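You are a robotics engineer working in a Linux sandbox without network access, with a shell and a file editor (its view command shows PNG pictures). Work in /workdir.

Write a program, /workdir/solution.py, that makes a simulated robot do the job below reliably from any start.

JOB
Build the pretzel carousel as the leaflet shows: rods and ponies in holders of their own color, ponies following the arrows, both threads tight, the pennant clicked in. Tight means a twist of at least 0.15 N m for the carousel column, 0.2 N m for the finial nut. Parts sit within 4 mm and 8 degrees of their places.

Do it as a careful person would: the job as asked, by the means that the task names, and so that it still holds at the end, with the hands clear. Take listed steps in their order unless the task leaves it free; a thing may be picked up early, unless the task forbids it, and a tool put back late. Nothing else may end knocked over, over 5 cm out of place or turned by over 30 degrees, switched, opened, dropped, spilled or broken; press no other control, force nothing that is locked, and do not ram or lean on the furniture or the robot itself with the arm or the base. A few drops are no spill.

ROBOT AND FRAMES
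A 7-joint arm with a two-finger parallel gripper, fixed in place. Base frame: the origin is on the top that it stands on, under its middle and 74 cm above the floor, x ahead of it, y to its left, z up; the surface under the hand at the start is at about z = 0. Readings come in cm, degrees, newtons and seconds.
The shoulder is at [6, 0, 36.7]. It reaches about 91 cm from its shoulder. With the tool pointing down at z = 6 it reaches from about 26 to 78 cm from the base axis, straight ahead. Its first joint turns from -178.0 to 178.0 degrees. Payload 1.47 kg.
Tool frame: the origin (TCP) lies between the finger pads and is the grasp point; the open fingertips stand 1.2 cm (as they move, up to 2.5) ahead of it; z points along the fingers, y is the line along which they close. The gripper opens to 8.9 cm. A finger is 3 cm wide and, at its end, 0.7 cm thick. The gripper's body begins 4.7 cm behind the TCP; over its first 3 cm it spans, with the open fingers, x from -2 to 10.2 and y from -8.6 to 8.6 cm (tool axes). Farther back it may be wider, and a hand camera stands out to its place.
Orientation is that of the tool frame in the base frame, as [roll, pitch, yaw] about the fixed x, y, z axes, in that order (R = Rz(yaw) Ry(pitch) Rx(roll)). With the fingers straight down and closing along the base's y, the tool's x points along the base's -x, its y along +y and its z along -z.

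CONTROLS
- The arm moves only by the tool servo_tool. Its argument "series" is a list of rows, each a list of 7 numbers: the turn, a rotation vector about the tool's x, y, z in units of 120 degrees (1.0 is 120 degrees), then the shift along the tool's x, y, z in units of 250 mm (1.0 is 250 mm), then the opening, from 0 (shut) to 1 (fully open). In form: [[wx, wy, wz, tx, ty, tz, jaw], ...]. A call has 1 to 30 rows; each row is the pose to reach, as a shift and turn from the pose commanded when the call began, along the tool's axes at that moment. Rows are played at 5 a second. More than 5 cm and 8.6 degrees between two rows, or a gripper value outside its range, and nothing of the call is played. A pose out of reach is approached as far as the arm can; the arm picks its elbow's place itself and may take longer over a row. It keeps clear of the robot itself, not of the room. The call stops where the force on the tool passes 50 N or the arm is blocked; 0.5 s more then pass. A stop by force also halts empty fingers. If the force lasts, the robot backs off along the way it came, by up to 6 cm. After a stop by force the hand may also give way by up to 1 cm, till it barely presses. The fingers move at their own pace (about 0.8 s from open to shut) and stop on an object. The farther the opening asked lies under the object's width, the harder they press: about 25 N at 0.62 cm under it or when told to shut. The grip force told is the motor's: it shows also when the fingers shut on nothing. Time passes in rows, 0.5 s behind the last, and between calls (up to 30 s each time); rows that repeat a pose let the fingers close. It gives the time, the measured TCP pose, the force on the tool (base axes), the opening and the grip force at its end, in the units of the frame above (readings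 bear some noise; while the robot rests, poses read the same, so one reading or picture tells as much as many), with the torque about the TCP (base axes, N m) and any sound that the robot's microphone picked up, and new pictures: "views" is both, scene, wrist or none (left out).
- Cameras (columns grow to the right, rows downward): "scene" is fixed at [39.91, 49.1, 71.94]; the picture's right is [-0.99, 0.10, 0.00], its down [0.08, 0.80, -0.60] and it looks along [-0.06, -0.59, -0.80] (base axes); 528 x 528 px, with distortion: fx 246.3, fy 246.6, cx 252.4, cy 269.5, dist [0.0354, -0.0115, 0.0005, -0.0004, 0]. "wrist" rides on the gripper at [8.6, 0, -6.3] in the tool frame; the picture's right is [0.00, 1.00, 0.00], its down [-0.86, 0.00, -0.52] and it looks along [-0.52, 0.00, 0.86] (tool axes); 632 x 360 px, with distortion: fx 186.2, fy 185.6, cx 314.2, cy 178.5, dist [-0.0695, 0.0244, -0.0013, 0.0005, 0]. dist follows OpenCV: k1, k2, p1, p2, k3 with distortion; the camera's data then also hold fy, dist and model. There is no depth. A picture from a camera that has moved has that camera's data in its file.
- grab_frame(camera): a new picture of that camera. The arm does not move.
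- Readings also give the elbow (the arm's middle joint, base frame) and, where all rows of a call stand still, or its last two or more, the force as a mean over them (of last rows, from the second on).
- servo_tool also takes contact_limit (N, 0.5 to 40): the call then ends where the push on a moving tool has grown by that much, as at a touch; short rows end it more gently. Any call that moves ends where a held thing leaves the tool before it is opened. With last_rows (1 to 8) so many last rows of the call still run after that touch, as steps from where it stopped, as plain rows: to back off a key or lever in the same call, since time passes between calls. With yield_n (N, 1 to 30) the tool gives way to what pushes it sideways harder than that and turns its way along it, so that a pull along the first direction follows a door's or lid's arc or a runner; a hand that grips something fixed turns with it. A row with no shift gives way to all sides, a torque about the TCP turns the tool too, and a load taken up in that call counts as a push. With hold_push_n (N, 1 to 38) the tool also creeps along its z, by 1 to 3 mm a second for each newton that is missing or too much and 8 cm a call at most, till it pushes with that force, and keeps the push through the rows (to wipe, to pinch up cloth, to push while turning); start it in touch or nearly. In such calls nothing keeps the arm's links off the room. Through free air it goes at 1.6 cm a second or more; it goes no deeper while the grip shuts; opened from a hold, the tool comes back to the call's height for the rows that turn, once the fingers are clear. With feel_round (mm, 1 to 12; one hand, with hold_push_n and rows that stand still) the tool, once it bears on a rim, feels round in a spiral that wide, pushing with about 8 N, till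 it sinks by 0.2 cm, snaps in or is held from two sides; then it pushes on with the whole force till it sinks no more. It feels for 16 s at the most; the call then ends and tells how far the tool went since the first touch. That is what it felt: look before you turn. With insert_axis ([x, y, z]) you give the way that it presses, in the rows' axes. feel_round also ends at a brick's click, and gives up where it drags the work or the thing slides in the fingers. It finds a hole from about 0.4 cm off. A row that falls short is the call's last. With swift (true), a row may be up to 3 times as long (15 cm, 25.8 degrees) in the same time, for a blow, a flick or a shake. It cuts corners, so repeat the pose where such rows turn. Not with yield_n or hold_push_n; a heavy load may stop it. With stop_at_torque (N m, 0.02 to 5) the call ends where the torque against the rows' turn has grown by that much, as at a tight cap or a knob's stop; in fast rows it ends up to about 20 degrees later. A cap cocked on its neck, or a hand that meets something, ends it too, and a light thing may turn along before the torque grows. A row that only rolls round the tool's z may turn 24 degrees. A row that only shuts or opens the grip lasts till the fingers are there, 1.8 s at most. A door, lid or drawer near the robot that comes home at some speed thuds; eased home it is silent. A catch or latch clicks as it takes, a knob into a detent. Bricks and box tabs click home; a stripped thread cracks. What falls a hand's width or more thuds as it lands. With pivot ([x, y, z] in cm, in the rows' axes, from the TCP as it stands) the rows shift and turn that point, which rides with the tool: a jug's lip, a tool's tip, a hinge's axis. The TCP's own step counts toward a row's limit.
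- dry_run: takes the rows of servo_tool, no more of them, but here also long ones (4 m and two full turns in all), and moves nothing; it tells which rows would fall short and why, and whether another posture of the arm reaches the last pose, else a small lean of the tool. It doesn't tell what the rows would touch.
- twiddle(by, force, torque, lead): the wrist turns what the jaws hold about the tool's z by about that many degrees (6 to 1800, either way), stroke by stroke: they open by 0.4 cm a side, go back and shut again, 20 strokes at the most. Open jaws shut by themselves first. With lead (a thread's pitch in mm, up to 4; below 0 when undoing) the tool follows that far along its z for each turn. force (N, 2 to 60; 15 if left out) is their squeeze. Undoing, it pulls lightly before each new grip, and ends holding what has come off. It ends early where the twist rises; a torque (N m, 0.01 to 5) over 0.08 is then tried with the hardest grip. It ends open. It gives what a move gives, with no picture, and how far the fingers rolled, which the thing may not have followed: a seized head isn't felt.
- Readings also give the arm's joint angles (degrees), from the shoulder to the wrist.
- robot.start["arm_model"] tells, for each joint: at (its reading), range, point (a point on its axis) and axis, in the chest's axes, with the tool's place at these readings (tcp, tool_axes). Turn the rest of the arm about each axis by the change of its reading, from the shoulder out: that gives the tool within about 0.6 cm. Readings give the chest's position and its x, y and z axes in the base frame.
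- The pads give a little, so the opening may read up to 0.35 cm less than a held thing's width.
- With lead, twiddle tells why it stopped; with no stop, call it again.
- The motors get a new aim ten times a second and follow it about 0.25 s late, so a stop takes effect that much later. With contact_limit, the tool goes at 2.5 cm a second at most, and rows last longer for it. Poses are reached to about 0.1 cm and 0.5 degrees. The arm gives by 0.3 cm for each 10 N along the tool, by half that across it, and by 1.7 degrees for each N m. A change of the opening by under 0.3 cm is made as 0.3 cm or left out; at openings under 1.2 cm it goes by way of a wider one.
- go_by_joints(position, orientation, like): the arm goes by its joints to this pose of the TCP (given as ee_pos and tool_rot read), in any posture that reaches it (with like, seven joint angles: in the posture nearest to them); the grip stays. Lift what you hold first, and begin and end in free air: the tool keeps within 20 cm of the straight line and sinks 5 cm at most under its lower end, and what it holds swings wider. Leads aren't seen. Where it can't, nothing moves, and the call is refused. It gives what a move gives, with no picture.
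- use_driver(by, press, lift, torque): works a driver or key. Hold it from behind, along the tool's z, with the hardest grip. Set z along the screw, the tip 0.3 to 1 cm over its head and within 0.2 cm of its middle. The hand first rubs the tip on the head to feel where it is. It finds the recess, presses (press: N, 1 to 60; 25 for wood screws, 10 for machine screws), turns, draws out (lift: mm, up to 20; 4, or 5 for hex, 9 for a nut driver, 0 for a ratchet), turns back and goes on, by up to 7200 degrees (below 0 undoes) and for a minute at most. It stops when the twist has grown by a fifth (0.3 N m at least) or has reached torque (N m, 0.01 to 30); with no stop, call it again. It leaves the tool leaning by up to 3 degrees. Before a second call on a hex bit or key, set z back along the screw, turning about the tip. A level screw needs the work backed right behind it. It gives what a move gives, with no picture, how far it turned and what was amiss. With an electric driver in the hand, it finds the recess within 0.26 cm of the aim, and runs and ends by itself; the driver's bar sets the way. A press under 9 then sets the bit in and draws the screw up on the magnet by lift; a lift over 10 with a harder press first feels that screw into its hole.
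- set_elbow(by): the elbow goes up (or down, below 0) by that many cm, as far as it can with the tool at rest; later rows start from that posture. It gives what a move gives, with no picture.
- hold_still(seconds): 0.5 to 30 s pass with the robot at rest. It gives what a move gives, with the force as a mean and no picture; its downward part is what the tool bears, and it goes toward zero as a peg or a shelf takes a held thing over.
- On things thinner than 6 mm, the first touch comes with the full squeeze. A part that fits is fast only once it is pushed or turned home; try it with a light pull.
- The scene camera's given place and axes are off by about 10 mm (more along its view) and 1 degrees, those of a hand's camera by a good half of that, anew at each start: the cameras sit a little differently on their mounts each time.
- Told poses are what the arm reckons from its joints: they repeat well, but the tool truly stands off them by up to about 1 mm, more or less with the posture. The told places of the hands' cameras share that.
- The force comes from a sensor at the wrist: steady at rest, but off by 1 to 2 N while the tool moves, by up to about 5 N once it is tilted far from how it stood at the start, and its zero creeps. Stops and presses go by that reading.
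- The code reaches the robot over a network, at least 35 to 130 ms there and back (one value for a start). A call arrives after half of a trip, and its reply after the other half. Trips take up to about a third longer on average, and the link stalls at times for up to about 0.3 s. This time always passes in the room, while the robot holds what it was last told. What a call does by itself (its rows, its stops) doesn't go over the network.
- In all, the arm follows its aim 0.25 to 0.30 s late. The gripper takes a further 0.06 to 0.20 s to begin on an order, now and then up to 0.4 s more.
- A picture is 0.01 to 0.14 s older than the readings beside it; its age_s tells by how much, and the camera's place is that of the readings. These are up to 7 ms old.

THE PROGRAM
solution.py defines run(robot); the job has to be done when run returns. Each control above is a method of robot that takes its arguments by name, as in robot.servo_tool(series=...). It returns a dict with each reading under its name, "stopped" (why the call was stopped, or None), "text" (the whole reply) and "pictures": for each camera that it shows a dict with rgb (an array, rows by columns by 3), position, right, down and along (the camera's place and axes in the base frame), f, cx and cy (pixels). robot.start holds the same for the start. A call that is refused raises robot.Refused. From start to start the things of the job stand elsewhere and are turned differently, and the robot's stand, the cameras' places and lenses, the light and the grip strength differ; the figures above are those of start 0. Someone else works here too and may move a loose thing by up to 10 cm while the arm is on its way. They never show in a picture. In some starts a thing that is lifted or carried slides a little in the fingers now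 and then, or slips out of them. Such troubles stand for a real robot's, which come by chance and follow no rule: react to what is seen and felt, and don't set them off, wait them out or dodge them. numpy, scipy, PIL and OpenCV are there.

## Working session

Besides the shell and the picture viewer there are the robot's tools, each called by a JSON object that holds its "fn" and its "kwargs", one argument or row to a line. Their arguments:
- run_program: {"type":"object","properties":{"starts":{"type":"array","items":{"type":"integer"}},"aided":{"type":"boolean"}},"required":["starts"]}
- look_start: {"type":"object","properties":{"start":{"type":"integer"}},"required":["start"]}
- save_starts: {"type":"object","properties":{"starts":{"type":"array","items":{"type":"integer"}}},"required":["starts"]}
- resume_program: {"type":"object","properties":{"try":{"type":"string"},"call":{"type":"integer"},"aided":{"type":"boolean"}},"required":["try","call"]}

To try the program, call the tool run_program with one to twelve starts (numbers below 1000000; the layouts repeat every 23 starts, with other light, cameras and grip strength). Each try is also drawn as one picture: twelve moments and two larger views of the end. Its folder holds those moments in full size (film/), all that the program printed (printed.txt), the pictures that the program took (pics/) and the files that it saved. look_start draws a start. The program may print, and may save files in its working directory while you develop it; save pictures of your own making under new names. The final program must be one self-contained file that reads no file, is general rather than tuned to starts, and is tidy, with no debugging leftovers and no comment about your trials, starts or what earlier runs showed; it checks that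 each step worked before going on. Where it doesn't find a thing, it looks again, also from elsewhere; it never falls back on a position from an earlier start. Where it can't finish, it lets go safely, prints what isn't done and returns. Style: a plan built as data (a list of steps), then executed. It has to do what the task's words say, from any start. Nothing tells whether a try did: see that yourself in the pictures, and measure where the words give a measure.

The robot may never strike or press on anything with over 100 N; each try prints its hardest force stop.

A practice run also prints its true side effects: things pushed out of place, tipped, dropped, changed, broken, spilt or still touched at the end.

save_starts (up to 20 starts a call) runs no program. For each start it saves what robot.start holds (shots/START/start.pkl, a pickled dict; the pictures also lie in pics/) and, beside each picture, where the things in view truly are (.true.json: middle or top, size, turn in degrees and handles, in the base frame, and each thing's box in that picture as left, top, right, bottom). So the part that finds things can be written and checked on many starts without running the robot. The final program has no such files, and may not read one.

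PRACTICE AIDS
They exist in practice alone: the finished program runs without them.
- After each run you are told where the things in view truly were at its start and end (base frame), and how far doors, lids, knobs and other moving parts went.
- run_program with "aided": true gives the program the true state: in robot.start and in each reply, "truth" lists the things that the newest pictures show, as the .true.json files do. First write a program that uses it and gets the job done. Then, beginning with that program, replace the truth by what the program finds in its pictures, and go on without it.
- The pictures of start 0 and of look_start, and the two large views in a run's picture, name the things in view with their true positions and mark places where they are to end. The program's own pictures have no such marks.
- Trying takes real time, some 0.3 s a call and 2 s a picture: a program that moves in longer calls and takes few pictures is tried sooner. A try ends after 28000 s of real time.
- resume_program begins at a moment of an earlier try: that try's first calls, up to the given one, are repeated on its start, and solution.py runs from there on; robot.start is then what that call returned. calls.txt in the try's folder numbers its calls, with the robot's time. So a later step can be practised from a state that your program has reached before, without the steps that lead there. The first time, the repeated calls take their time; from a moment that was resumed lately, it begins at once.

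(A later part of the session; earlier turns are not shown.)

```bash
cd /workdir && cat src/n_hands.py src/m_plan.py
```

```text
# ---------------------------------------------------------------- taking and putting

TOUCH = 3.0
BUMP = 7.0
NUDGES = [(0, 0, 0), (0.13, 0, 0), (-0.13, 0, 0), (0, 0.2, 0), (0, -0.2, 0), (0.26, 0, 0), (-0.26, 0, 0)]


class Hands:
    """Takes things and puts them in their seats, by sight and by touch."""

    def __init__(self, eyes, planner):
        self.eyes, self.planner, self.mover, self.arm = eyes, planner, eyes.mover, eyes.arm
        self.grip, self.misses, self.last_aim, self.way_back = Grip(np.eye(4), 0, 0), 0, np.eye(4), []

    def come_down(self, stance, aim):
        """Follows a stance's path down to its gate, toward the tool pose that aim() makes out; gives that pose."""
        tool, gate, clear = stance.path
        self.last_aim = tool
        if not self.mover.go(clear, stance.posture):
            raise NoWay("there is no free way")
        lift, out = (gate - tool)[:3, 3], (clear - gate)[:3, 3]
        self.way_back = [clear[:3, 3]]
        for offset in (lift + out * np.clip((3.5 - lift[2]) / norm(out), 0, 1), lift):
            goal = aim()
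            if norm((goal - tool)[:3, 3]) > 1.2 or turn_between(goal, tool) > 9:
                raise Trouble("things don't stand as planned")
            self.arm.slide(shifted(goal, offset), contact_limit=BUMP)
            if norm((self.arm.T - shifted(goal, offset))[:3, 3]) > 1.2:
                raise Trouble("something is in the way")
        self.way_back.insert(0, goal[:3, 3] + lift)
        return goal

    def withdraw(self):
        """Goes back the way the hand came; where the arm is in its own way, with the elbow set anew."""
        while self.way_back:
            goal = frame(self.way_back.pop(0), self.arm.asked[:3, :3])
            for rise in (6, -12, None):
                if self.arm.slide(goal, 1.2) or self.arm.reading["stopped"] or not rise:
                    break
                with contextlib.suppress(Trouble):
                    self.arm.call("set_elbow", self.arm.asked, by=rise)

    def enclose(self, thing, grip, stance):
        """Brings the open fingers round a thing."""
        def aim():
            self.eyes.track(thing, [self.eyes.look()])
            return thing.T @ grip.pose

        self.arm.set_jaws(grip.opening)
        goal = self.come_down(stance, aim)
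        if not self.arm.slide(goal, 0.4, contact_limit=TOUCH + 1) and norm((self.arm.T - goal)[:3, 3]) > 0.25:
            raise Trouble(f"the fingers don't get round the {thing}", thing)
        self.grip = grip

    def holds(self):
        return abs(self.arm.width - self.grip.width) < 0.45 and self.arm.reading["gripper_force"] > 3

    def shut(self, thing):
        self.arm.set_jaws(self.grip.width - thing.shape.squeeze)
        if not self.holds():
            raise Missing(thing)

    def take(self, thing, grip, stance):
        self.enclose(thing, grip, stance)
        self.shut(thing)
        off = untwist(inv(self.arm.T) @ thing.T @ grip.pose) * (1, 0, 1, 0, 1, 0)
        thing.put(twist(off) @ inv(grip.pose) @ flat(0, 0, grip.swivel), self.arm, thing.rest)
        self.misses = 0
        self.withdraw()
        self.check_hold(thing)

    def check_hold(self, thing):
        if not self.holds():
            raise Missing(thing)

    def height_over(self, goal):
        return (self.arm.T - goal)[2, 3]

    def touch_down(self, thing, goal, depth):
        """Goes down till the held thing bears; tells whether that is near the goal."""
        for push, pace in ((TOUCH, 0.1 if thing.shape is PONY else 0.25), (TOUCH + 1, 0.1)):
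            if self.arm.slide(shifted(goal, -UP), pace, contact_limit=push):
                raise Trouble(f"nothing bears the {thing}")
            self.check_hold(thing)
            if self.height_over(goal) < depth / 2:
                return True
        return False

    def poke_round(self, thing, goal, seat):
        """Lifts the held thing off the rim and tries places close by; tells whether it went in."""
        for nudge in NUDGES:
            target = shifted(goal, seat_pose(seat)[:3, :3] @ nudge)
            self.arm.slide(shifted(target, (self.height_over(target) + 0.4) * UP))
            if self.touch_down(thing, target, seat.depth):
                return True
        return False

    def feel_round(self, thing, goal, seat):
        """Rubs the held thing round on the rim; tells whether it went in, though it may have slid in the fingers."""
        for _ in range(3):
            self.arm.play([np.zeros(6)] * 3, hold_push_n=5, feel_round=4, insert_axis=(-self.arm.T[2, :3]).tolist())
            self.check_hold(thing)
            if self.height_over(goal) < (1.8 if thing.shape in SLIM and self.arm.reading["stopped"] else seat.depth / 2):
                return True
        return False

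    def lower(self, thing, seat, stance):
        """Lets the held thing down till it bears in the seat; gives its turn there."""
        turn = min(seat.turns, key=lambda turn: turn_between(seat_pose(seat, turn) @ inv(thing.local), stance.path[0]))

        def goal():
            return seat_pose(seat, turn) @ inv(thing.local)

        def aim():
            self.check_hold(thing)
            views = [self.eyes.look()]
            self.eyes.track_in_hand(thing, views)
            if seat.host and seat.host.shape is BASE:
                self.eyes.track(seat.host, views, seat_pose(seat)[:3, 3])
            return shifted(goal(), self.eyes.hole_offset(seat, views))

        if seat.host and thing.shape in (GUIDE, CANOPY):
            self.eyes.track(seat.host, self.eyes.views_of(seat.host.T[:3, 3], 38, lean=0))
        self.come_down(stance, aim)
        if not self.touch_down(thing, goal(), seat.depth) and self.height_over(aim()) > (seat.depth / 2 if seat.host else 2.5):
            search = self.poke_round if thing.shape is PONY else self.feel_round
            if not (seat.host and search(thing, goal(), seat)):
                raise Trouble(f"the {thing} doesn't go in", seat.host)
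        return turn

    def let_go(self, thing, seat, turn):
        thing.settle(seat, turn)
        self.arm.set_jaws(self.grip.opening)
        self.withdraw()

    def plan_put_down(self, thing, seat):
        return self.planner.put_down(thing, self.grip._replace(pose=inv(thing.local)), seat, self.arm.joints, self.misses)

    def bring(self, thing, seat):
        """Takes a thing to its seat, by way of other places where it needs a new grip. Ends with it still held."""
        self.set_aside(keep=thing)
        for _ in range(4):
            move = self.plan_put_down(thing, seat) if thing.held else self.planner.next_move(thing, seat, self.arm.joints)
            if not move:
                break
            if not thing.held:
                self.take(thing, move.grip, move.stances[0])
            turn = self.lower(thing, move.seat, move.stances[-1])
            if move.seat is seat:
                return turn
            self.let_go(thing, move.seat, turn)
        raise NoWay(f"no grip serves for the {thing}")

    def set_aside(self, keep=None):
        """Frees the hand of what it holds."""
        for thing in [thing for thing in self.arm.guests if thing is not keep]:
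            move = self.plan_put_down(thing, None)
            if not move:
                raise NoWay(f"there is no place for the {thing}")
            self.let_go(thing, move.seat, self.lower(thing, move.seat, move.stances[0]))

    def back_out(self):
        """Breaks off what the hand was at; gives the thing that has left it, if one has."""
        dropped = None if self.holds() else next(iter(self.arm.guests), None)
        if self.arm.asked_width < self.grip.width and (dropped or not self.arm.guests):
            self.arm.set_jaws(self.grip.opening)
        if not dropped:
            self.planner.failed.append(self.last_aim)
            self.misses += 1
        self.withdraw()
        return dropped

    def press(self, force, most, done=lambda: False):
        """Pushes straight down, bit by bit, till done, or till the force or the longest way is reached."""
        start, zero = self.arm.T, self.arm.reading["contact_force"][2]
        step = np.r_[-0.1 * start[2, :3], np.zeros(3)]
        for _ in range(25):
            if done() or self.arm.reading["contact_force"][2] - zero > force or (start - self.arm.T)[2, 3] > most:
                break
            self.arm.play([step, step])

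    def wrench(self, thing, enough):
        """Turns the enclosed thing clockwise about its axis till the twist is enough; gives the twist that was felt."""
        def twist_now():
            lever = (self.arm.T - thing.T)[:3, 3] / 100
            return self.arm.reading["torque"][2] + np.cross(lever, self.arm.reading["contact_force"])[2]

        zero, felt = twist_now(), [0.0, 0.0]
        self.shut(thing)
        axis, start = frame(thing.T[:3, 3]), shifted(self.arm.T, -0.1 * UP)
        for angle in range(3, 37, 3):
            self.arm.slide(axis @ flat(0, 0, -angle) @ inv(axis) @ start, turn=1.6)
            felt.append(twist_now() - zero)
            if sorted(felt)[-2] > enough:
                break
        self.arm.set_jaws(self.grip.opening)
        self.arm.slide(shifted(start, 0.1 * UP))
        return sorted(felt)[-2]


# ---------------------------------------------------------------- choosing grips

# 'path' runs from the tool's pose at the thing by way of the gate, where the load is free, into the open.
Stance = collections.namedtuple("Stance", "path posture turn")
Move = collections.namedtuple("Move", "cost grip seat stances")

# Costs: of a move that needs no second thought, of a new grip, of shifting the base, of a step that can't be done.
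EASY, REGRIP, SHIFT, NO_WAY = 8.0, 4.0, 3.0, 100.0


def awkwardness(T, shoulder):
    """How far a place is from the handiest distance to the arm."""
    return abs(norm((T[:3, 3] - shoulder)[:2]) - 45)


class Stances:
    """The ways to hold a thing at one place, by grip and turn. They are worked out only as far as they matter."""

    def __init__(self, planner, thing, grips, seat=None, near=None):
        self.motion, self.thing = planner.motion, thing
        self.blocks = planner.scene.obstacles(thing.family())
        self.lift = (seat or thing.seat or Seat(None, None)).lift
        self.spins = bool(seat and seat.spins)
        places = [(turn, seat_pose(seat, turn)) for turn in seat.turns] if seat else [(0, thing.T)]
        known, self.ways = {}, []
        self.index = np.zeros((len(grips), len(places)), int)
        for (i, grip), (j, (turn, T)) in itertools.product(enumerate(grips), enumerate(places)):
            key = (grip.opening, *np.round((T @ grip.pose)[:3].ravel() + 1e-4, 2))
            if key not in known:
                known[key] = len(self.ways)
                self.ways.append((grip, T))
            self.index[i, j] = known[key]
        self.turns = [turn for turn, _ in places]
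        tools = [T @ grip.pose for grip, T in self.ways]
        self.postures = [sorted(((strain + planner.mistrust(tool) + (0 if near is None else norm(q - near) / 150), q)
                                 for strain, q in options), key=first)
                         for tool, options in zip(tools, self.motion.postures(tools))]
        self.cost = np.array([options[0][0] if options else np.inf for options in self.postures])
        self.cramp, self.paths = {}, {}

    def work_out(self, k):
        """Takes way k one stage further; tells whether it was already worked out in full."""
        if k in self.paths:
            return True
        if k not in self.cramp:
            self.cramp[k] = self.crampedness(*self.ways[k])
        else:
            path = self.way_out(*self.ways[k], self.postures[k][0][1])
            if path:
                self.paths[k] = path
            else:
                del self.postures[k][0]
        self.cost[k] = self.postures[k][0][0] + self.cramp[k] if self.postures[k] else np.inf
        return False

    def crampedness(self, grip, T):
        tool, own = T @ grip.pose, self.thing.shape.blocks.moved(T)
        fingers = moved_balls(tool, np.r_[finger_balls(grip.opening), finger_balls(grip.width)])
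        palm = np.r_[palm_balls(grip.opening), palm_balls(grip.width)]
        finger_gap, palm_gap = self.blocks.gap(fingers), self.blocks.gap(moved_balls(tool, palm))
        if self.spins:
            palm_gap = min(self.blocks.gap(moved_balls(tool @ flat(0, 0, turn), palm)) for turn in range(0, 360, 20)) - 0.6
        palm_gap = min(palm_gap, own.gap(moved_balls(tool, palm)) + 0.2)
        if finger_gap < 0.1 or palm_gap < 0.4 * self.motion.caution:
            return np.inf
        return 2 * max(0, 1 - finger_gap / 0.6) + 2 * max(0, 1 - palm_gap / 1.5)

    def way_out(self, grip, T, q):
        """The path and its last posture, if it is free both for the open hand and for the loaded one."""
        tool = T @ grip.pose
        load = moved_balls(inv(grip.pose), self.thing.shape.balls)
        empty, shut, loaded = hand_balls(grip.opening), hand_balls(grip.width), hand_balls(grip.width, load)
        around = self.blocks + self.thing.shape.blocks.moved(T)
        rise = [shifted(tool, h * UP) for h in np.linspace(0, self.lift, math.ceil(self.lift / 1.2) + 1)]
        outward = (tool[:3, 3] - self.motion.kin.shoulder) * (1, 1, 0)
        handier = outward / norm(outward) * np.sign(45 - norm(outward))

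        def free(posture, riders, margin):
            return (self.motion.spare(posture, padded(empty, margin), around) > 0
                    and self.motion.spare(posture, padded(riders, margin), self.blocks) > 0)

        for direction in (UP, -tool[:3, 2], 0.8 * UP + 0.6 * handier, 0.6 * UP + 0.8 * handier):
            poses = rise + [shifted(rise[-1], s * direction) for s in np.arange(1.2, 20, 1.2)]
            passed = []
            for k, (pose, posture) in enumerate(zip(poses, self.motion.along(q, poses))):
                if not free(posture, loaded if k >= len(rise) else shut, 0.05):
                    break
                passed.append((pose, posture))
                if lowest(pose, loaded) > CRUISE and k >= len(rise) and free(posture, loaded, TRAVEL_MARGIN):
                    break
            if len(passed) < len(rise):
                return None
            for pose, posture in passed[:len(rise) - 1:-1]:
                if free(posture, loaded, TRAVEL_MARGIN):
                    return [tool, rise[-1], pose], posture
        return None

    def best(self):
        """For each grip, its cheapest way so far."""
        return self.index[np.arange(len(self.index)), self.cost[self.index].argmin(axis=1)]

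    def stance(self, i, k):
        return Stance(*self.paths[k], self.turns[list(self.index[i]).index(k)])


def cheapest(grips, seat, *places):
    """The cheapest grip that serves at all the places, or None."""
    while grips:
        ways = [place.best() for place in places]
        total = np.array([grip.cost for grip in grips]) + sum(place.cost[k] for place, k in zip(places, ways))
        i = int(np.argmin(total))
        if not np.isfinite(total[i]):
            break
        if all(place.work_out(k[i]) for place, k in zip(places, ways)):
            return Move(total[i], grips[i], seat, [place.stance(i, k[i]) for place, k in zip(places, ways)])
    return None


def suited(grips, seat):
    """The grips that serve at a seat: where the thing is to be spun, only those along its axis."""
    return [grip for grip in grips if grip.pose[2, 2] < -0.998 or not seat.spins]


class Planner:
    """Chooses how to take a thing to its seat, if need be by way of another place."""

    def __init__(self, motion, scene):
        self.motion, self.scene, self.failed = motion, scene, []

    def mistrust(self, tool):
        """Extra cost for a tool pose like one that has led to trouble."""
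        return 2 * sum(norm((tool - other)[:3, 3]) < 2 and turn_between(tool, other) < 12 for other in self.failed) ** 2

    def hold(self, thing, grips, seat=None, near=None):
        """How to hold a thing at a seat, or where it is."""
        return cheapest(grips, seat, Stances(self, thing, grips, seat, near))

    def at_seat(self, thing, seat, near=None):
        return self.hold(thing, suited(thing.shape.rests["upright"].grips, seat), seat, near)

    def transfer(self, thing, seat, near=None):
        grips = suited(thing.grips(), seat)
        return cheapest(grips, seat, Stances(self, thing, grips, near=near), Stances(self, thing, grips, seat))

    def stopovers(self, thing, rest):
        """Seats where a thing can be put down for a new grip; each way round counts as one where that matters."""
        shoulder = self.motion.kin.shoulder
        if rest != "upright" or not thing.berths:
            return list(itertools.islice(self.scene.spots(thing, shoulder, rest), 4))
        free = sorted(self.scene.vacant(thing.berths, thing), key=lambda seat: awkwardness(seat_pose(seat), shoulder))
        if len(thing.shape.turns) > 1:
            return free
        return [seat._replace(turns=(turn,)) for seat in free for turn in seat.turns if turn % 45 == 0]

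    def next_move(self, thing, seat, near=None, stops=2):
        """The first move toward the seat, with a cost for the whole way; None if there is no way."""
        best = self.transfer(thing, seat, near)
        if stops and not best and not (self.at_seat(thing, seat) and self.hold(thing, thing.grips())):
            return None
        for rest in ["upright", thing.rest][:min(stops, 1 + (thing.rest != "upright"))]:
            for stopover in self.stopovers(thing, rest):
                if best and best.cost < (EASY if best.seat is seat else EASY + REGRIP):
                    return best
                move = self.transfer(thing, stopover, near)
                if not move:
                    continue
                with in_thought([thing]):
                    onward = self.next_move(thing.settle(stopover, move.stances[1].turn), seat, stops=rest != "upright")
                if onward and (not best or max(move.cost, onward.cost) + REGRIP < best.cost):
                    best = move._replace(cost=max(move.cost, onward.cost) + REGRIP)
        return best

    def put_down(self, thing, grip, seat, near, misses):
        """How to bring a thing that is in the hand to the seat, or else to a holder or the table.
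        After every two misses one more of these is passed over."""
        choices = [[seat] if seat and suited([grip], seat) else [], self.stopovers(thing, "upright")]
        choices += [self.stopovers(thing, rest) for rest in thing.shape.rests if rest != "upright"]
        places = itertools.chain(*choices[misses // 2:], *choices[:misses // 2])
        return next(filter(None, (self.hold(thing, [grip], place, near) for place in places)), None)

    def toil(self, steps, seats_only=False, enough=np.inf):
        """How much harder than easy the steps would be, as the scene stands."""
        total = 0.0
        with in_thought([step.thing for step in steps]):
            for thing, seat in ((step.thing, step.seat) for step in steps):
                if total < enough and not seats_only:
                    move = self.next_move(thing, seat)
                    total += max(0, move.cost - EASY - REGRIP * (move.seat is not seat)) if move else NO_WAY
                elif total < enough and (seat.spins or thing.shape is PONY):
                    move = self.at_seat(thing, seat)
                    total += max(0, move.cost - EASY / 2) if move else NO_WAY
                thing.settle(seat, seat.turns[0])
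        return total

    def better_site(self, base, steps):
        """A seat for the base at which the steps are much easier than where it stands, or None."""
        bound = self.toil(steps, seats_only=True) - SHIFT
        sites = [Seat(None, base.T), *itertools.islice(self.scene.spots(base, self.motion.kin.shoulder, apart=5), 30)]
        ranked = []
        for turn, site in itertools.product((0, 20, -20, 10, -10, 30), sites):
            if bound > 0 and sum(cost < 1 for cost, _ in ranked) < 3:
                with in_thought([base]):
                    base.settle(site, turn)
                    ranked.append((self.toil(steps, True, min(bound, NO_WAY)), site._replace(turns=(turn,))))
        ranked = [site for cost, site in sorted(ranked, key=lambda rank: int(rank[0])) if cost < min(bound, NO_WAY)]
        best, least = None, self.toil(steps) - SHIFT if ranked else 0
        for site in itertools.islice((site for site in ranked if least > 0 and self.transfer(base, site)), 4):
            with in_thought([base]):
                base.settle(site, site.turns[0])
                cost = self.toil(steps, enough=least)
            if cost < least:
                best, least = site, cost - SHIFT
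        return best
```

```bash
cd /workdir && cat src/l_eyes.py src/k_mover.py src/j_arm.py src/e_table.py
```

```text
# ---------------------------------------------------------------- looking and finding

ON_THE_TABLE = (1, 1, 0, 0, 0, 5)
NEARLY_KNOWN = (0.4, 0.4, 0.1, 0, 0, 2)
IN_A_HOLDER = (0.25, 0.25, 0.05, 0.2, 0.2, 1.5)
IN_A_ROUND_HOLDER = (0.25, 0.25, 0.05, 0.2, 0.2, 10)
LEANING = (0.2, 0.2, 0.1, 3, 3, 3)
SPINNING = (0.1, 0.1, 0.05, 0, 0, 4)
ANY_WAY = (0.6, 0.6, 0.6, 15, 15, 15)
SLIDING = (0, 0, 0.3, 0, 0, 0)
SLIDING_AND_ROCKING = (0.02, 0.15, 0.3, 4, 0.5, 0)
SLIPS = dict.fromkeys((BASE, GUIDE, CANOPY, NUT), [(drop, 0) for drop in (0, 0.5, 1, -0.5)])
SLIPS[PONY] = list(itertools.product((0, 0.5, -0.6), (0, 6, 12, 18)))
WIDE_SEARCH = (9, 7, 4, 2.5, 1.5)
PONY_HEAD = [(1.3, 0, 4.9), (1.6, 0, 5.3), (2.0, 0, 5.0), (1.0, 0, 4.8)]
ARROW_BARBS = [(0.2, -0.32, 0), (0.2, 0.32, 0), (0.35, -0.25, 0), (0.35, 0.25, 0)]


class Eyes:
    """Takes pictures with the hand's camera and keeps the scene in step with them."""

    def __init__(self, mover):
        self.mover, self.arm, self.motion, self.scene = mover, mover.arm, mover.motion, mover.scene
        self.mount = np.eye(4)

    def look(self):
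        return View(self.arm.picture(), self.mount, hand_blocks(self.arm.width).moved(self.arm.T), bulk(self.arm.guests))

    def views_of(self, target, distance, side=None, lean=-31):
        """A picture of a point from a free place near the wished one, in a list that is empty where there is none."""
        load = bulk(self.arm.guests).moved(inv(self.arm.T))
        aims = [CAMERA_PLACE + distance * (CAMERA_LOOK + (0, aside, 0)) / math.hypot(1, aside) for aside in (0, 0.9, -0.9)]
        aims = aims[1:] if load.hides(CAMERA_PLACE, np.array(aims[:1]), 0.2)[0] else aims[:1]
        choices = list(itertools.product(range(0, 360, 20), (-60, -45, -31, -15, 0, 15), aims))
        goals = [hand_pose(target, s, t) @ frame(-aim) for s, t, aim in choices]
        options = [(0.5 * strain + abs(t - lean) / 15 + norm(q - self.arm.joints) / 80
                    + (0 if side is None else abs(wrap(s - side)) / 15), goal, q)
                   for (s, t, _), goal, postures in zip(choices, goals, self.motion.postures(goals))
                   for strain, q in postures]
        hiders = STAND + bulk(thing for thing in self.scene.others() if thing.shape is LEAFLET)
        free = ((goal, q) for _, goal, q in sorted(options, key=first)
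                if not hiders.hides(apply(goal, CAMERA_PLACE), target[None])[0] and self.mover.fits(q))
        return [self.look()] if any(self.mover.go(*place) for place in itertools.islice(free, 4)) else []

    def survey(self, columns, rows, distance):
        """Pictures that together cover the table."""
        shoulder = self.motion.kin.shoulder * (1, 1, 0)
        spots = [apply(self.scene.table.T, (x, y, 0)) - shoulder for x in columns for y in rows]
        spots = [shoulder + d * np.clip(norm(d), 28, 68) / norm(d) for d in spots]
        views = []
        while spots:
            spots.sort(key=lambda spot: -norm(spot - self.arm.T[:3, 3]))
            views += self.views_of(spots.pop(), distance)
        return views

    def chart(self, views):
        return Chart(self.scene.table, views, STAND + bulk(t for t in self.scene.others() if t.shape is LEAFLET))

    def taken(self, thing):
        return cylinder(11, 0, 8) + bulk(self.scene.others(thing.family()))

    def find(self, thing, chart):
        """Puts a thing where the chart's views show it best; tells how convincing that is, from 0 to 1."""
        results, rest = [], thing.rest
        for score, pose in chart.search(thing, rest, self.taken(thing)):
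            fit = Fit(thing.put(pose), self.scene, ON_THE_TABLE)
            adjust([fit], chart.views, WIDE_SEARCH)
            results.append((score * fit.match, min(score, 1.15 * fit.match), thing.T))
        _, conviction, pose = max(results, key=first)
        thing.put(pose, rest=rest)
        return conviction

    def sees(self, thing, views, spread, least=0.42, focus=None):
        """Fits a thing to the views; tells whether it is there, or gives None where too little of it would show."""
        before, fit = thing.local, Fit(thing, self.scene, spread, focus=focus)
        adjust([fit], views, (6, 4, 2.5, 1.5))
        there = bool(fit.match > least)
        if thing.colour:
            there &= bool(agreement(*thing.painted(thing.shape.spots)[0], views, fit.hiders) > 0.2)
        thing.local = shifted(thing.local, (before - thing.local)[2, 3] * UP) if there and fit.count >= 12 else before
        return there if fit.count >= 12 else None

    def track(self, thing, views, focus=None):
        """Keeps a thing's pose in step with the views."""
        spread = (IN_A_ROUND_HOLDER if thing.seat.turns is ROUND else IN_A_HOLDER) if thing.host else NEARLY_KNOWN
        if self.sees(thing, views, spread, focus=focus) is False:
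            raise Missing(thing)

    def track_in_hand(self, thing, views):
        """Notes how the held thing has slid in the fingers, and how a pony has reared. Slim things show too little."""
        start, axes = thing.T, rot("z", heading(self.arm.T[:3, 1]) - 90)
        waist = apply(start, (0, 0, 3))
        results = [(0.5, start)]
        for drop, pitch in SLIPS.get(thing.shape, ()):
            thing.local = inv(self.arm.T) @ shifted(start @ frame((0, 0, 3), rot("y", -pitch)) @ frame((0, 0, -3)), -drop * UP)
            fit = Fit(thing, self.scene, SLIDING_AND_ROCKING if thing.shape is PONY else SLIDING, frame(waist, axes))
            adjust([fit], views, (4, 2.5, 1.5))
            results.append((fit.match - 0.1 * bool(drop or pitch) - (fit.count < 12), thing.T))
            if results[-1][0] > 0.75:
                break
        T = max(results, key=first)[1]
        slid = (waist - apply(T, (0, 0, 3)))[2]
        thing.local = inv(self.arm.T) @ shifted(T, slid * (abs(slid) < 0.35) * UP)

    def hole_offset(self, seat, views):
        """How far the hole in a seat's guide stands to the side of the seat."""
        if not seat.guide:
            return np.zeros(3)
        self.sees(seat.guide, views, SPINNING)
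        return min(apply(seat.guide.T, GUIDE_HOLES) - seat_pose(seat)[:3, 3], key=norm) * (1, 1, 0)

    def conviction(self, thing, views, spread):
        """Fits a thing to the views; tells how well its outline and its colours then agree with them, from 0 to 1."""
        fit = Fit(thing, self.scene, spread)
        adjust([fit], views, (6, 4, 3, 2, 1.5))
        colours = [agreement(colour, P, views, fit.hiders) for colour, P in thing.painted(thing.shape.body + thing.marks)]
        return fit.match * fit.count / (fit.count + 15) * min(1, 0.3 + np.mean(colours))

    def guesses(self, thing, views, seats, reach):
        """Poses that a thing may have within reach of its last place, each with the spread of its fit and a weight."""
        last, shape, chart = thing.T, thing.shape, self.chart(views)
        for seat in seats:
            turns = seat.turns if len(seat.turns) < 3 else range(0, 360 // len(shape.turns), 20)
            yield from ((seat_pose(seat, turn), LEANING, 1.1) for turn in turns)
        for rest in shape.rests:
            for _, pose in chart.search(thing.put(last), rest, self.taken(thing), last[:3, 3], reach):
                yield pose, ON_THE_TABLE, 1.1
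        yield last, ON_THE_TABLE if shape in CARRIERS else ANY_WAY, 1.0
        if shape not in CARRIERS:
            places = chart.places[::2, ::2].reshape(-1, 3)
            places = places[np.linalg.norm((places - last[:3, 3])[:, :2], axis=1) < reach]
            hiders = STAND + bulk(other for other in self.scene.others([thing]) if other.shape not in CARRIERS)
            for pose in tumbled_poses(thing, views, hiders, np.concatenate([places + z * UP for z in np.arange(0.5, 10)])):
                yield pose, ANY_WAY, 1.0

    def likeliest(self, thing, views, seats, reach):
        """The most convincing pose of a thing, with its conviction."""
        with in_thought([thing]):
            return max(((weight * self.conviction(thing.put(pose), views, spread), thing.T)
                        for pose, spread, weight in self.guesses(thing, views, seats, reach)), key=first)

    def locate(self, thing, seats):
        """Looks for a thing that may have moved: from three sides, from three more, then all over the table."""
        seats = self.scene.vacant([seat for seat in (*seats, *thing.berths) if seat], thing)
        spot, views = thing.T[:3, 3] * (1, 1, 0.5), []
        if thing.held:
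            thing.put(shifted(thing.T, -lowest(thing.T, thing.shape.balls) * UP), rest=thing.rest)
        for sides, lean, reach in (((-120, 0, 120), -5, 18), ((-60, 60, 180), 10, 30), ((), 0, 200)):
            for side in heading(spot - self.motion.kin.shoulder) + np.array(sides):
                views += self.views_of(spot, 30, side, lean)
            views += [] if sides else self.survey((-45, -15, 15, 45), (-18, 18), 38)
            conviction, pose = self.likeliest(thing, views, seats, reach) if len(views) > 1 else (0, None)
            if conviction > (0.6 if sides else 0.45):
                return thing.lay(pose, seats)
        raise Missing(thing)

    def take_stock(self, kit):
        """Finds every thing of the kit, looking again from other places while one is missing."""
        self.arm.slide(shifted(self.arm.T, max(0, TALLEST + 8 - self.arm.T[2, 3]) * UP))
        views = []
        for columns, rows, distance in (((-33, 0, 33), (-15, 15), 46), ((-45, -15, 15, 45), (-25, 0, 25), 50)):
            views += self.survey(columns, rows, distance)
            self.scene.table, self.scene.things, missing = Table(views), [], []
            chart = self.chart(views)
            self.find(kit.base, chart)
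            self.mount = adjust([Fit(kit.base, self.scene, ON_THE_TABLE)], views, WIDE_SEARCH, self.mount)
            chart = self.chart(views)
            for thing in kit.loose:
                if self.find(thing, chart) < 0.5:
                    missing.append(thing)
                    continue
                self.scene.things += thing.family()
                chart = self.chart(views) if thing is kit.leaflet else chart
            if not missing:
                break
        if set(missing) - {kit.peg_block}:
            raise Trouble("not found: " + ", ".join(map(str, missing)))
        self.scene.explored = True
        return views

    def study(self, kit, views):
        """Looks closely at the holders, so as to settle the camera's mount, all colours and all directions."""
        shoulder, close = self.motion.kin.shoulder, []
        for turn in (0, 40):
            wishes = [(kit.base, (0, 0, BASE_TOP), 26, heading(kit.base.T[:3, 3] - shoulder) + s, -10) for s in (-120, -40, 40, 120)]
            wishes += [(kit.tray, (0, 0, 4), 27, yaw_of(kit.tray.T) + s, 10) for s in (-90, 90)]
            wishes += [(kit.rack, (0, 11.8, 4), 20, yaw_of(kit.rack.T) + 90, 0)]
            for thing, point, distance, side, lean in wishes:
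                close += self.views_of(apply(thing.T, point), distance, side + turn, lean)
            self.mount = adjust([Fit(thing, self.scene, ON_THE_TABLE) for thing in (kit.base, kit.guide, kit.canopy)],
                                views + close, (4, 2.5, 1.5, 1.5), self.mount)
            adjust([Fit(thing, self.scene, ON_THE_TABLE) for thing in self.scene.things if not thing.host], views + close)
            if self.read_colours(kit, views + close) & self.read_directions(kit, close):
                return
        raise Trouble("the colours or directions of the parts can't be made out")

    def read_colours(self, kit, views):
        """Names the colours of parts and holders; tells whether there is a holder for each part."""
        def colour_of(thing, P, colours):
            hiders = STAND + bulk(self.scene.others([thing]))
            return max(colours, key=lambda colour: agreement(colour, apply(thing.T, P), views, hiders))

        for part, colours in [(rod, ROD_COLOURS) for rod in kit.rods] + [(pony, PONY_COLOURS) for pony in kit.ponies]:
            part.colour = colour_of(part, part.shape.spots[0][1], colours)
        rims = [(apply(T, CUP_RIM), ROD_COLOURS) for T in CUPS] + [(apply(T, SLOT_RIM), PONY_COLOURS) for T in SLOTS]
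        kit.base.marks = [(colour_of(kit.base, P, colours), P) for P, colours in rims]
        return sorted(part.colour for part in kit.rods + kit.ponies) == sorted(colour for colour, _ in kit.base.marks)

    def read_directions(self, kit, views):
        """Makes out which way the arrows, the ponies and the pennant point; tells whether all of it was plain."""
        half_turn = flat(0, 0, 180)
        lightness = [tones_at(np.concatenate([apply(kit.base.T @ T @ turn, ARROW_BARBS) for T in ARROWS]), views, STAND)[:, 2]
                     for turn in (np.eye(4), half_turn)]
        margins = [np.mean(lightness[0]) - np.mean(lightness[1])]
        kit.ride = 0 if margins[0] > 0 else 180
        for pony in kit.ponies:
            hiders = STAND + bulk(self.scene.others([pony]))
            ahead, behind = (agreement(pony.colour, apply(T, PONY_HEAD), views, hiders) for T in (pony.T, pony.T @ half_turn))
            pony.local = pony.local if ahead > behind else pony.local @ half_turn
            margins.append(ahead - behind)
        pennant = kit.pennant
        hiders = STAND + bulk(self.scene.others([pennant, kit.rack]))
        flags = {yaw: agreement("green", apply(seat_pose(pennant.seat, yaw) @ PENNANT_SAG, pennant.shape.spots[0][1]), views, hiders)
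                 for yaw in range(0, 360, 10)}
        yaw = max(flags, key=flags.get)
        pennant.local = pennant.seat.pose @ flat(0, 0, yaw) @ PENNANT_SAG
        return min(np.abs(margins)) > 0.08


# ---------------------------------------------------------------- travel

CRUISE = 15.0


def lowest(T, balls):
    return (apply(T, balls[:, :3])[:, 2] - balls[:, 3]).min()


class Mover:
    """Takes the hand and its load through free air, over all loose things where it can."""

    def __init__(self, arm, motion, scene):
        self.arm, self.motion, self.scene = arm, motion, scene

    def riders(self):
        loads = [moved_balls(load.local, load.shape.balls) for load in self.arm.guests]
        return np.concatenate([hand_balls(round(self.arm.width, 1))] + loads)

    def fits(self, posture):
        return self.motion.spare(posture, padded(self.riders(), TRAVEL_MARGIN), self.scene.obstacles()) > 0.3

    def go(self, goal, posture):
        """Tells whether there was a way."""
        here, riders, blocks = self.arm.joints, self.riders(), self.scene.obstacles()
        floor = box(-200, 200, -200, 200, -1, min(CRUISE, lowest(self.arm.T, riders), lowest(goal, riders)) - TRAVEL_MARGIN)
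        route = self.motion.route(here, posture, riders, blocks + floor) or self.motion.route(here, posture, riders, blocks)
        if route is None:
            return False
        stops = [q for a, b in zip([here] + route, route) for q in self.motion.legs(a, b)]
        for q in stops[:-1]:
            self.swing(q)
        self.swing(posture, goal)
        return True

    def swing(self, posture, goal=None, halvings=3):
        """Goes to a posture by the joints; where the robot refuses that, in two halves."""
        try:
            self.arm.swing(self.motion.kin.forward(posture)[0] if goal is None else goal, posture)
        except Trouble:
            if not halvings:
                raise
            self.swing((self.arm.joints + posture) / 2, None, halvings - 1)
            self.swing(posture, goal, halvings - 1)
        if self.arm.reading["stopped"]:
            raise Trouble(f"the arm was stopped on its way: {self.arm.reading['stopped']}")


# ---------------------------------------------------------------- the arm

class Arm:
    """The robot's controls in terms of frames, with the latest readings. It is the host of what it holds."""

    def __init__(self, robot):
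        self.robot, self.reading, self.guests, self.clicks, self.arrived = robot, robot.start, [], 0, True
        self.asked, self.asked_width = self.T, min(robot.start["gripper_width"], FULL_OPENING)

    @property
    def T(self):
        return frame(self.reading["ee_pos"], Rotation.from_euler("xyz", self.reading["tool_rot"], degrees=True).as_matrix())

    @property
    def joints(self):
        return np.array(self.reading["joint angles"], float)

    @property
    def width(self):
        return self.reading["gripper_width"]

    def call(self, control, asked=None, **arguments):
        """Uses a control; 'asked' is the pose that it leaves commanded, where that is known."""
        try:
            self.reading = getattr(self.robot, control)(**arguments)
        except self.robot.Refused as refusal:
            raise Trouble(f"{control} was refused: {refusal}") from refusal
        there = asked is not None and norm((asked - self.T)[:3, 3]) < 0.4 and turn_between(asked, self.T) < 2
        self.arrived = there and not self.reading["stopped"]
        self.asked = asked if self.arrived else self.T
        self.clicks += any(line.startswith("heard") and ("snap" in line or "click" in line)
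                           for line in self.reading["text"].splitlines())
        return self.reading

    def play(self, rows, **options):
        """Plays rows of a shift (cm) and a turn (degrees) in the tool's frame; tells whether it got to their end."""
        series = [[*map(float, np.r_[row[3:] / 120, row[:3] / 25]), self.asked_width / FULL_OPENING] for row in rows]
        self.call("servo_tool", self.asked @ twist(rows[-1]), series=series, views="none", **options)
        return self.arrived

    def slide(self, goal, step=3.0, turn=6.0, **options):
        """Moves the tool straight to the goal; tells whether it got there without a stop."""
        for _ in range(6):
            way = untwist(inv(self.asked) @ goal)
            n = max(1, math.ceil(norm(way[:3]) / step), math.ceil(norm(way[3:]) / turn))
            rows = [way * k / n for k in range(1, min(n, 29) + 1)]
            if not self.play(rows + rows[-1:], **options):
                break
            if n <= 29:
                return True
        return False

    def set_jaws(self, width):
        self.asked_width = min(max(width, 0.0), FULL_OPENING)
        self.play([np.zeros(6)])

    def swing(self, goal, posture):
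        self.call("go_by_joints", goal, position=goal[:3, 3].tolist(), like=posture.tolist(),
                  orientation=Rotation.from_matrix(goal[:3, :3]).as_euler("xyz", degrees=True).tolist())

    def picture(self, camera="wrist"):
        return self.robot.grab_frame(camera=camera)["pictures"][camera]


# ---------------------------------------------------------------- the table and the room

TALLEST = 28.0


def grid(xs, ys, z=0.0):
    return np.stack(np.meshgrid(xs, ys, [z], indexing="ij"), axis=-1)[:, :, 0]


class Table:
    """The teal top as a rectangle, x along its length. Its ends count as walls, its far side as a full bench."""

    def __init__(self, views):
        cells = grid(np.arange(-130.0, 131), np.arange(-130.0, 131))
        teal, seen = np.zeros((2,) + cells.shape[:2], np.uint8)
        for view in views:
            uv = view.project(cells)
            shown = view.inside(uv) & (np.linalg.norm(cells - view.eye, axis=-1) < 3 * view.eye[2])
            teal |= shown & is_teal(sample(tones(cv2.GaussianBlur(view.smooth, (0, 0), 1.0)), uv))
            seen |= shown
        count, labels, stats, _ = cv2.connectedComponentsWithStats(cv2.morphologyEx(teal, cv2.MORPH_OPEN, None))
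        if count < 2 or stats[1:, 4].max() < 1500:
            raise Trouble("the table top is not in view")
        main = 1 + np.argmax(stats[1:, 4])
        away = cv2.distanceTransform((labels != main).astype(np.uint8), cv2.DIST_L2, 3)
        top = np.isin(labels, [k for k in range(1, count) if stats[k, 4] > 60 and away[labels == k].min() < 25])
        rim = top & (cv2.erode(top.astype(np.uint8), None) == 0)
        true_edge = cv2.erode(seen, None, iterations=2)[rim] > 0

        def support(yaw):
            q = (cells[rim] @ rot("z", yaw))[:, :2]
            return np.exp(-(np.minimum(q - q.min(axis=0), q.max(axis=0) - q).min(axis=1)[true_edge] / 2) ** 2).sum()

        yaw = max(np.arange(0, 90, 0.5), key=support)
        extent = np.ptp(cells[rim] @ rot("z", yaw), axis=0)
        yaw += 90 * (extent[1] > extent[0])
        q = cells[rim] @ rot("z", yaw)
        self.T = frame(rot("z", yaw) @ (q.min(axis=0) + q.max(axis=0)) / 2, rot("z", yaw))
        self.half = np.ptp(q, axis=0)[:2] / 2
        x, y = self.half
        self.top = box(-x, x, -y, y, -10, 0, self.T)
        self.unexplored = box(-x, x, -y, y, 0, TALLEST, self.T)
        far = -np.sign(inv(self.T)[1, 3])
        self.room = STAND + box(-x, x, far * y, far * (y + 80), -10, TALLEST, self.T)
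        for s in (-1, 1):
            self.room += box(s * (x - 2), s * (x + 80), -200, 200, -10, 200, self.T)

    def inset(self, P):
        """How far points lie inside the table's edges."""
        return (self.half - np.abs(apply(inv(self.T), P)[..., :2])).min(axis=-1)
```

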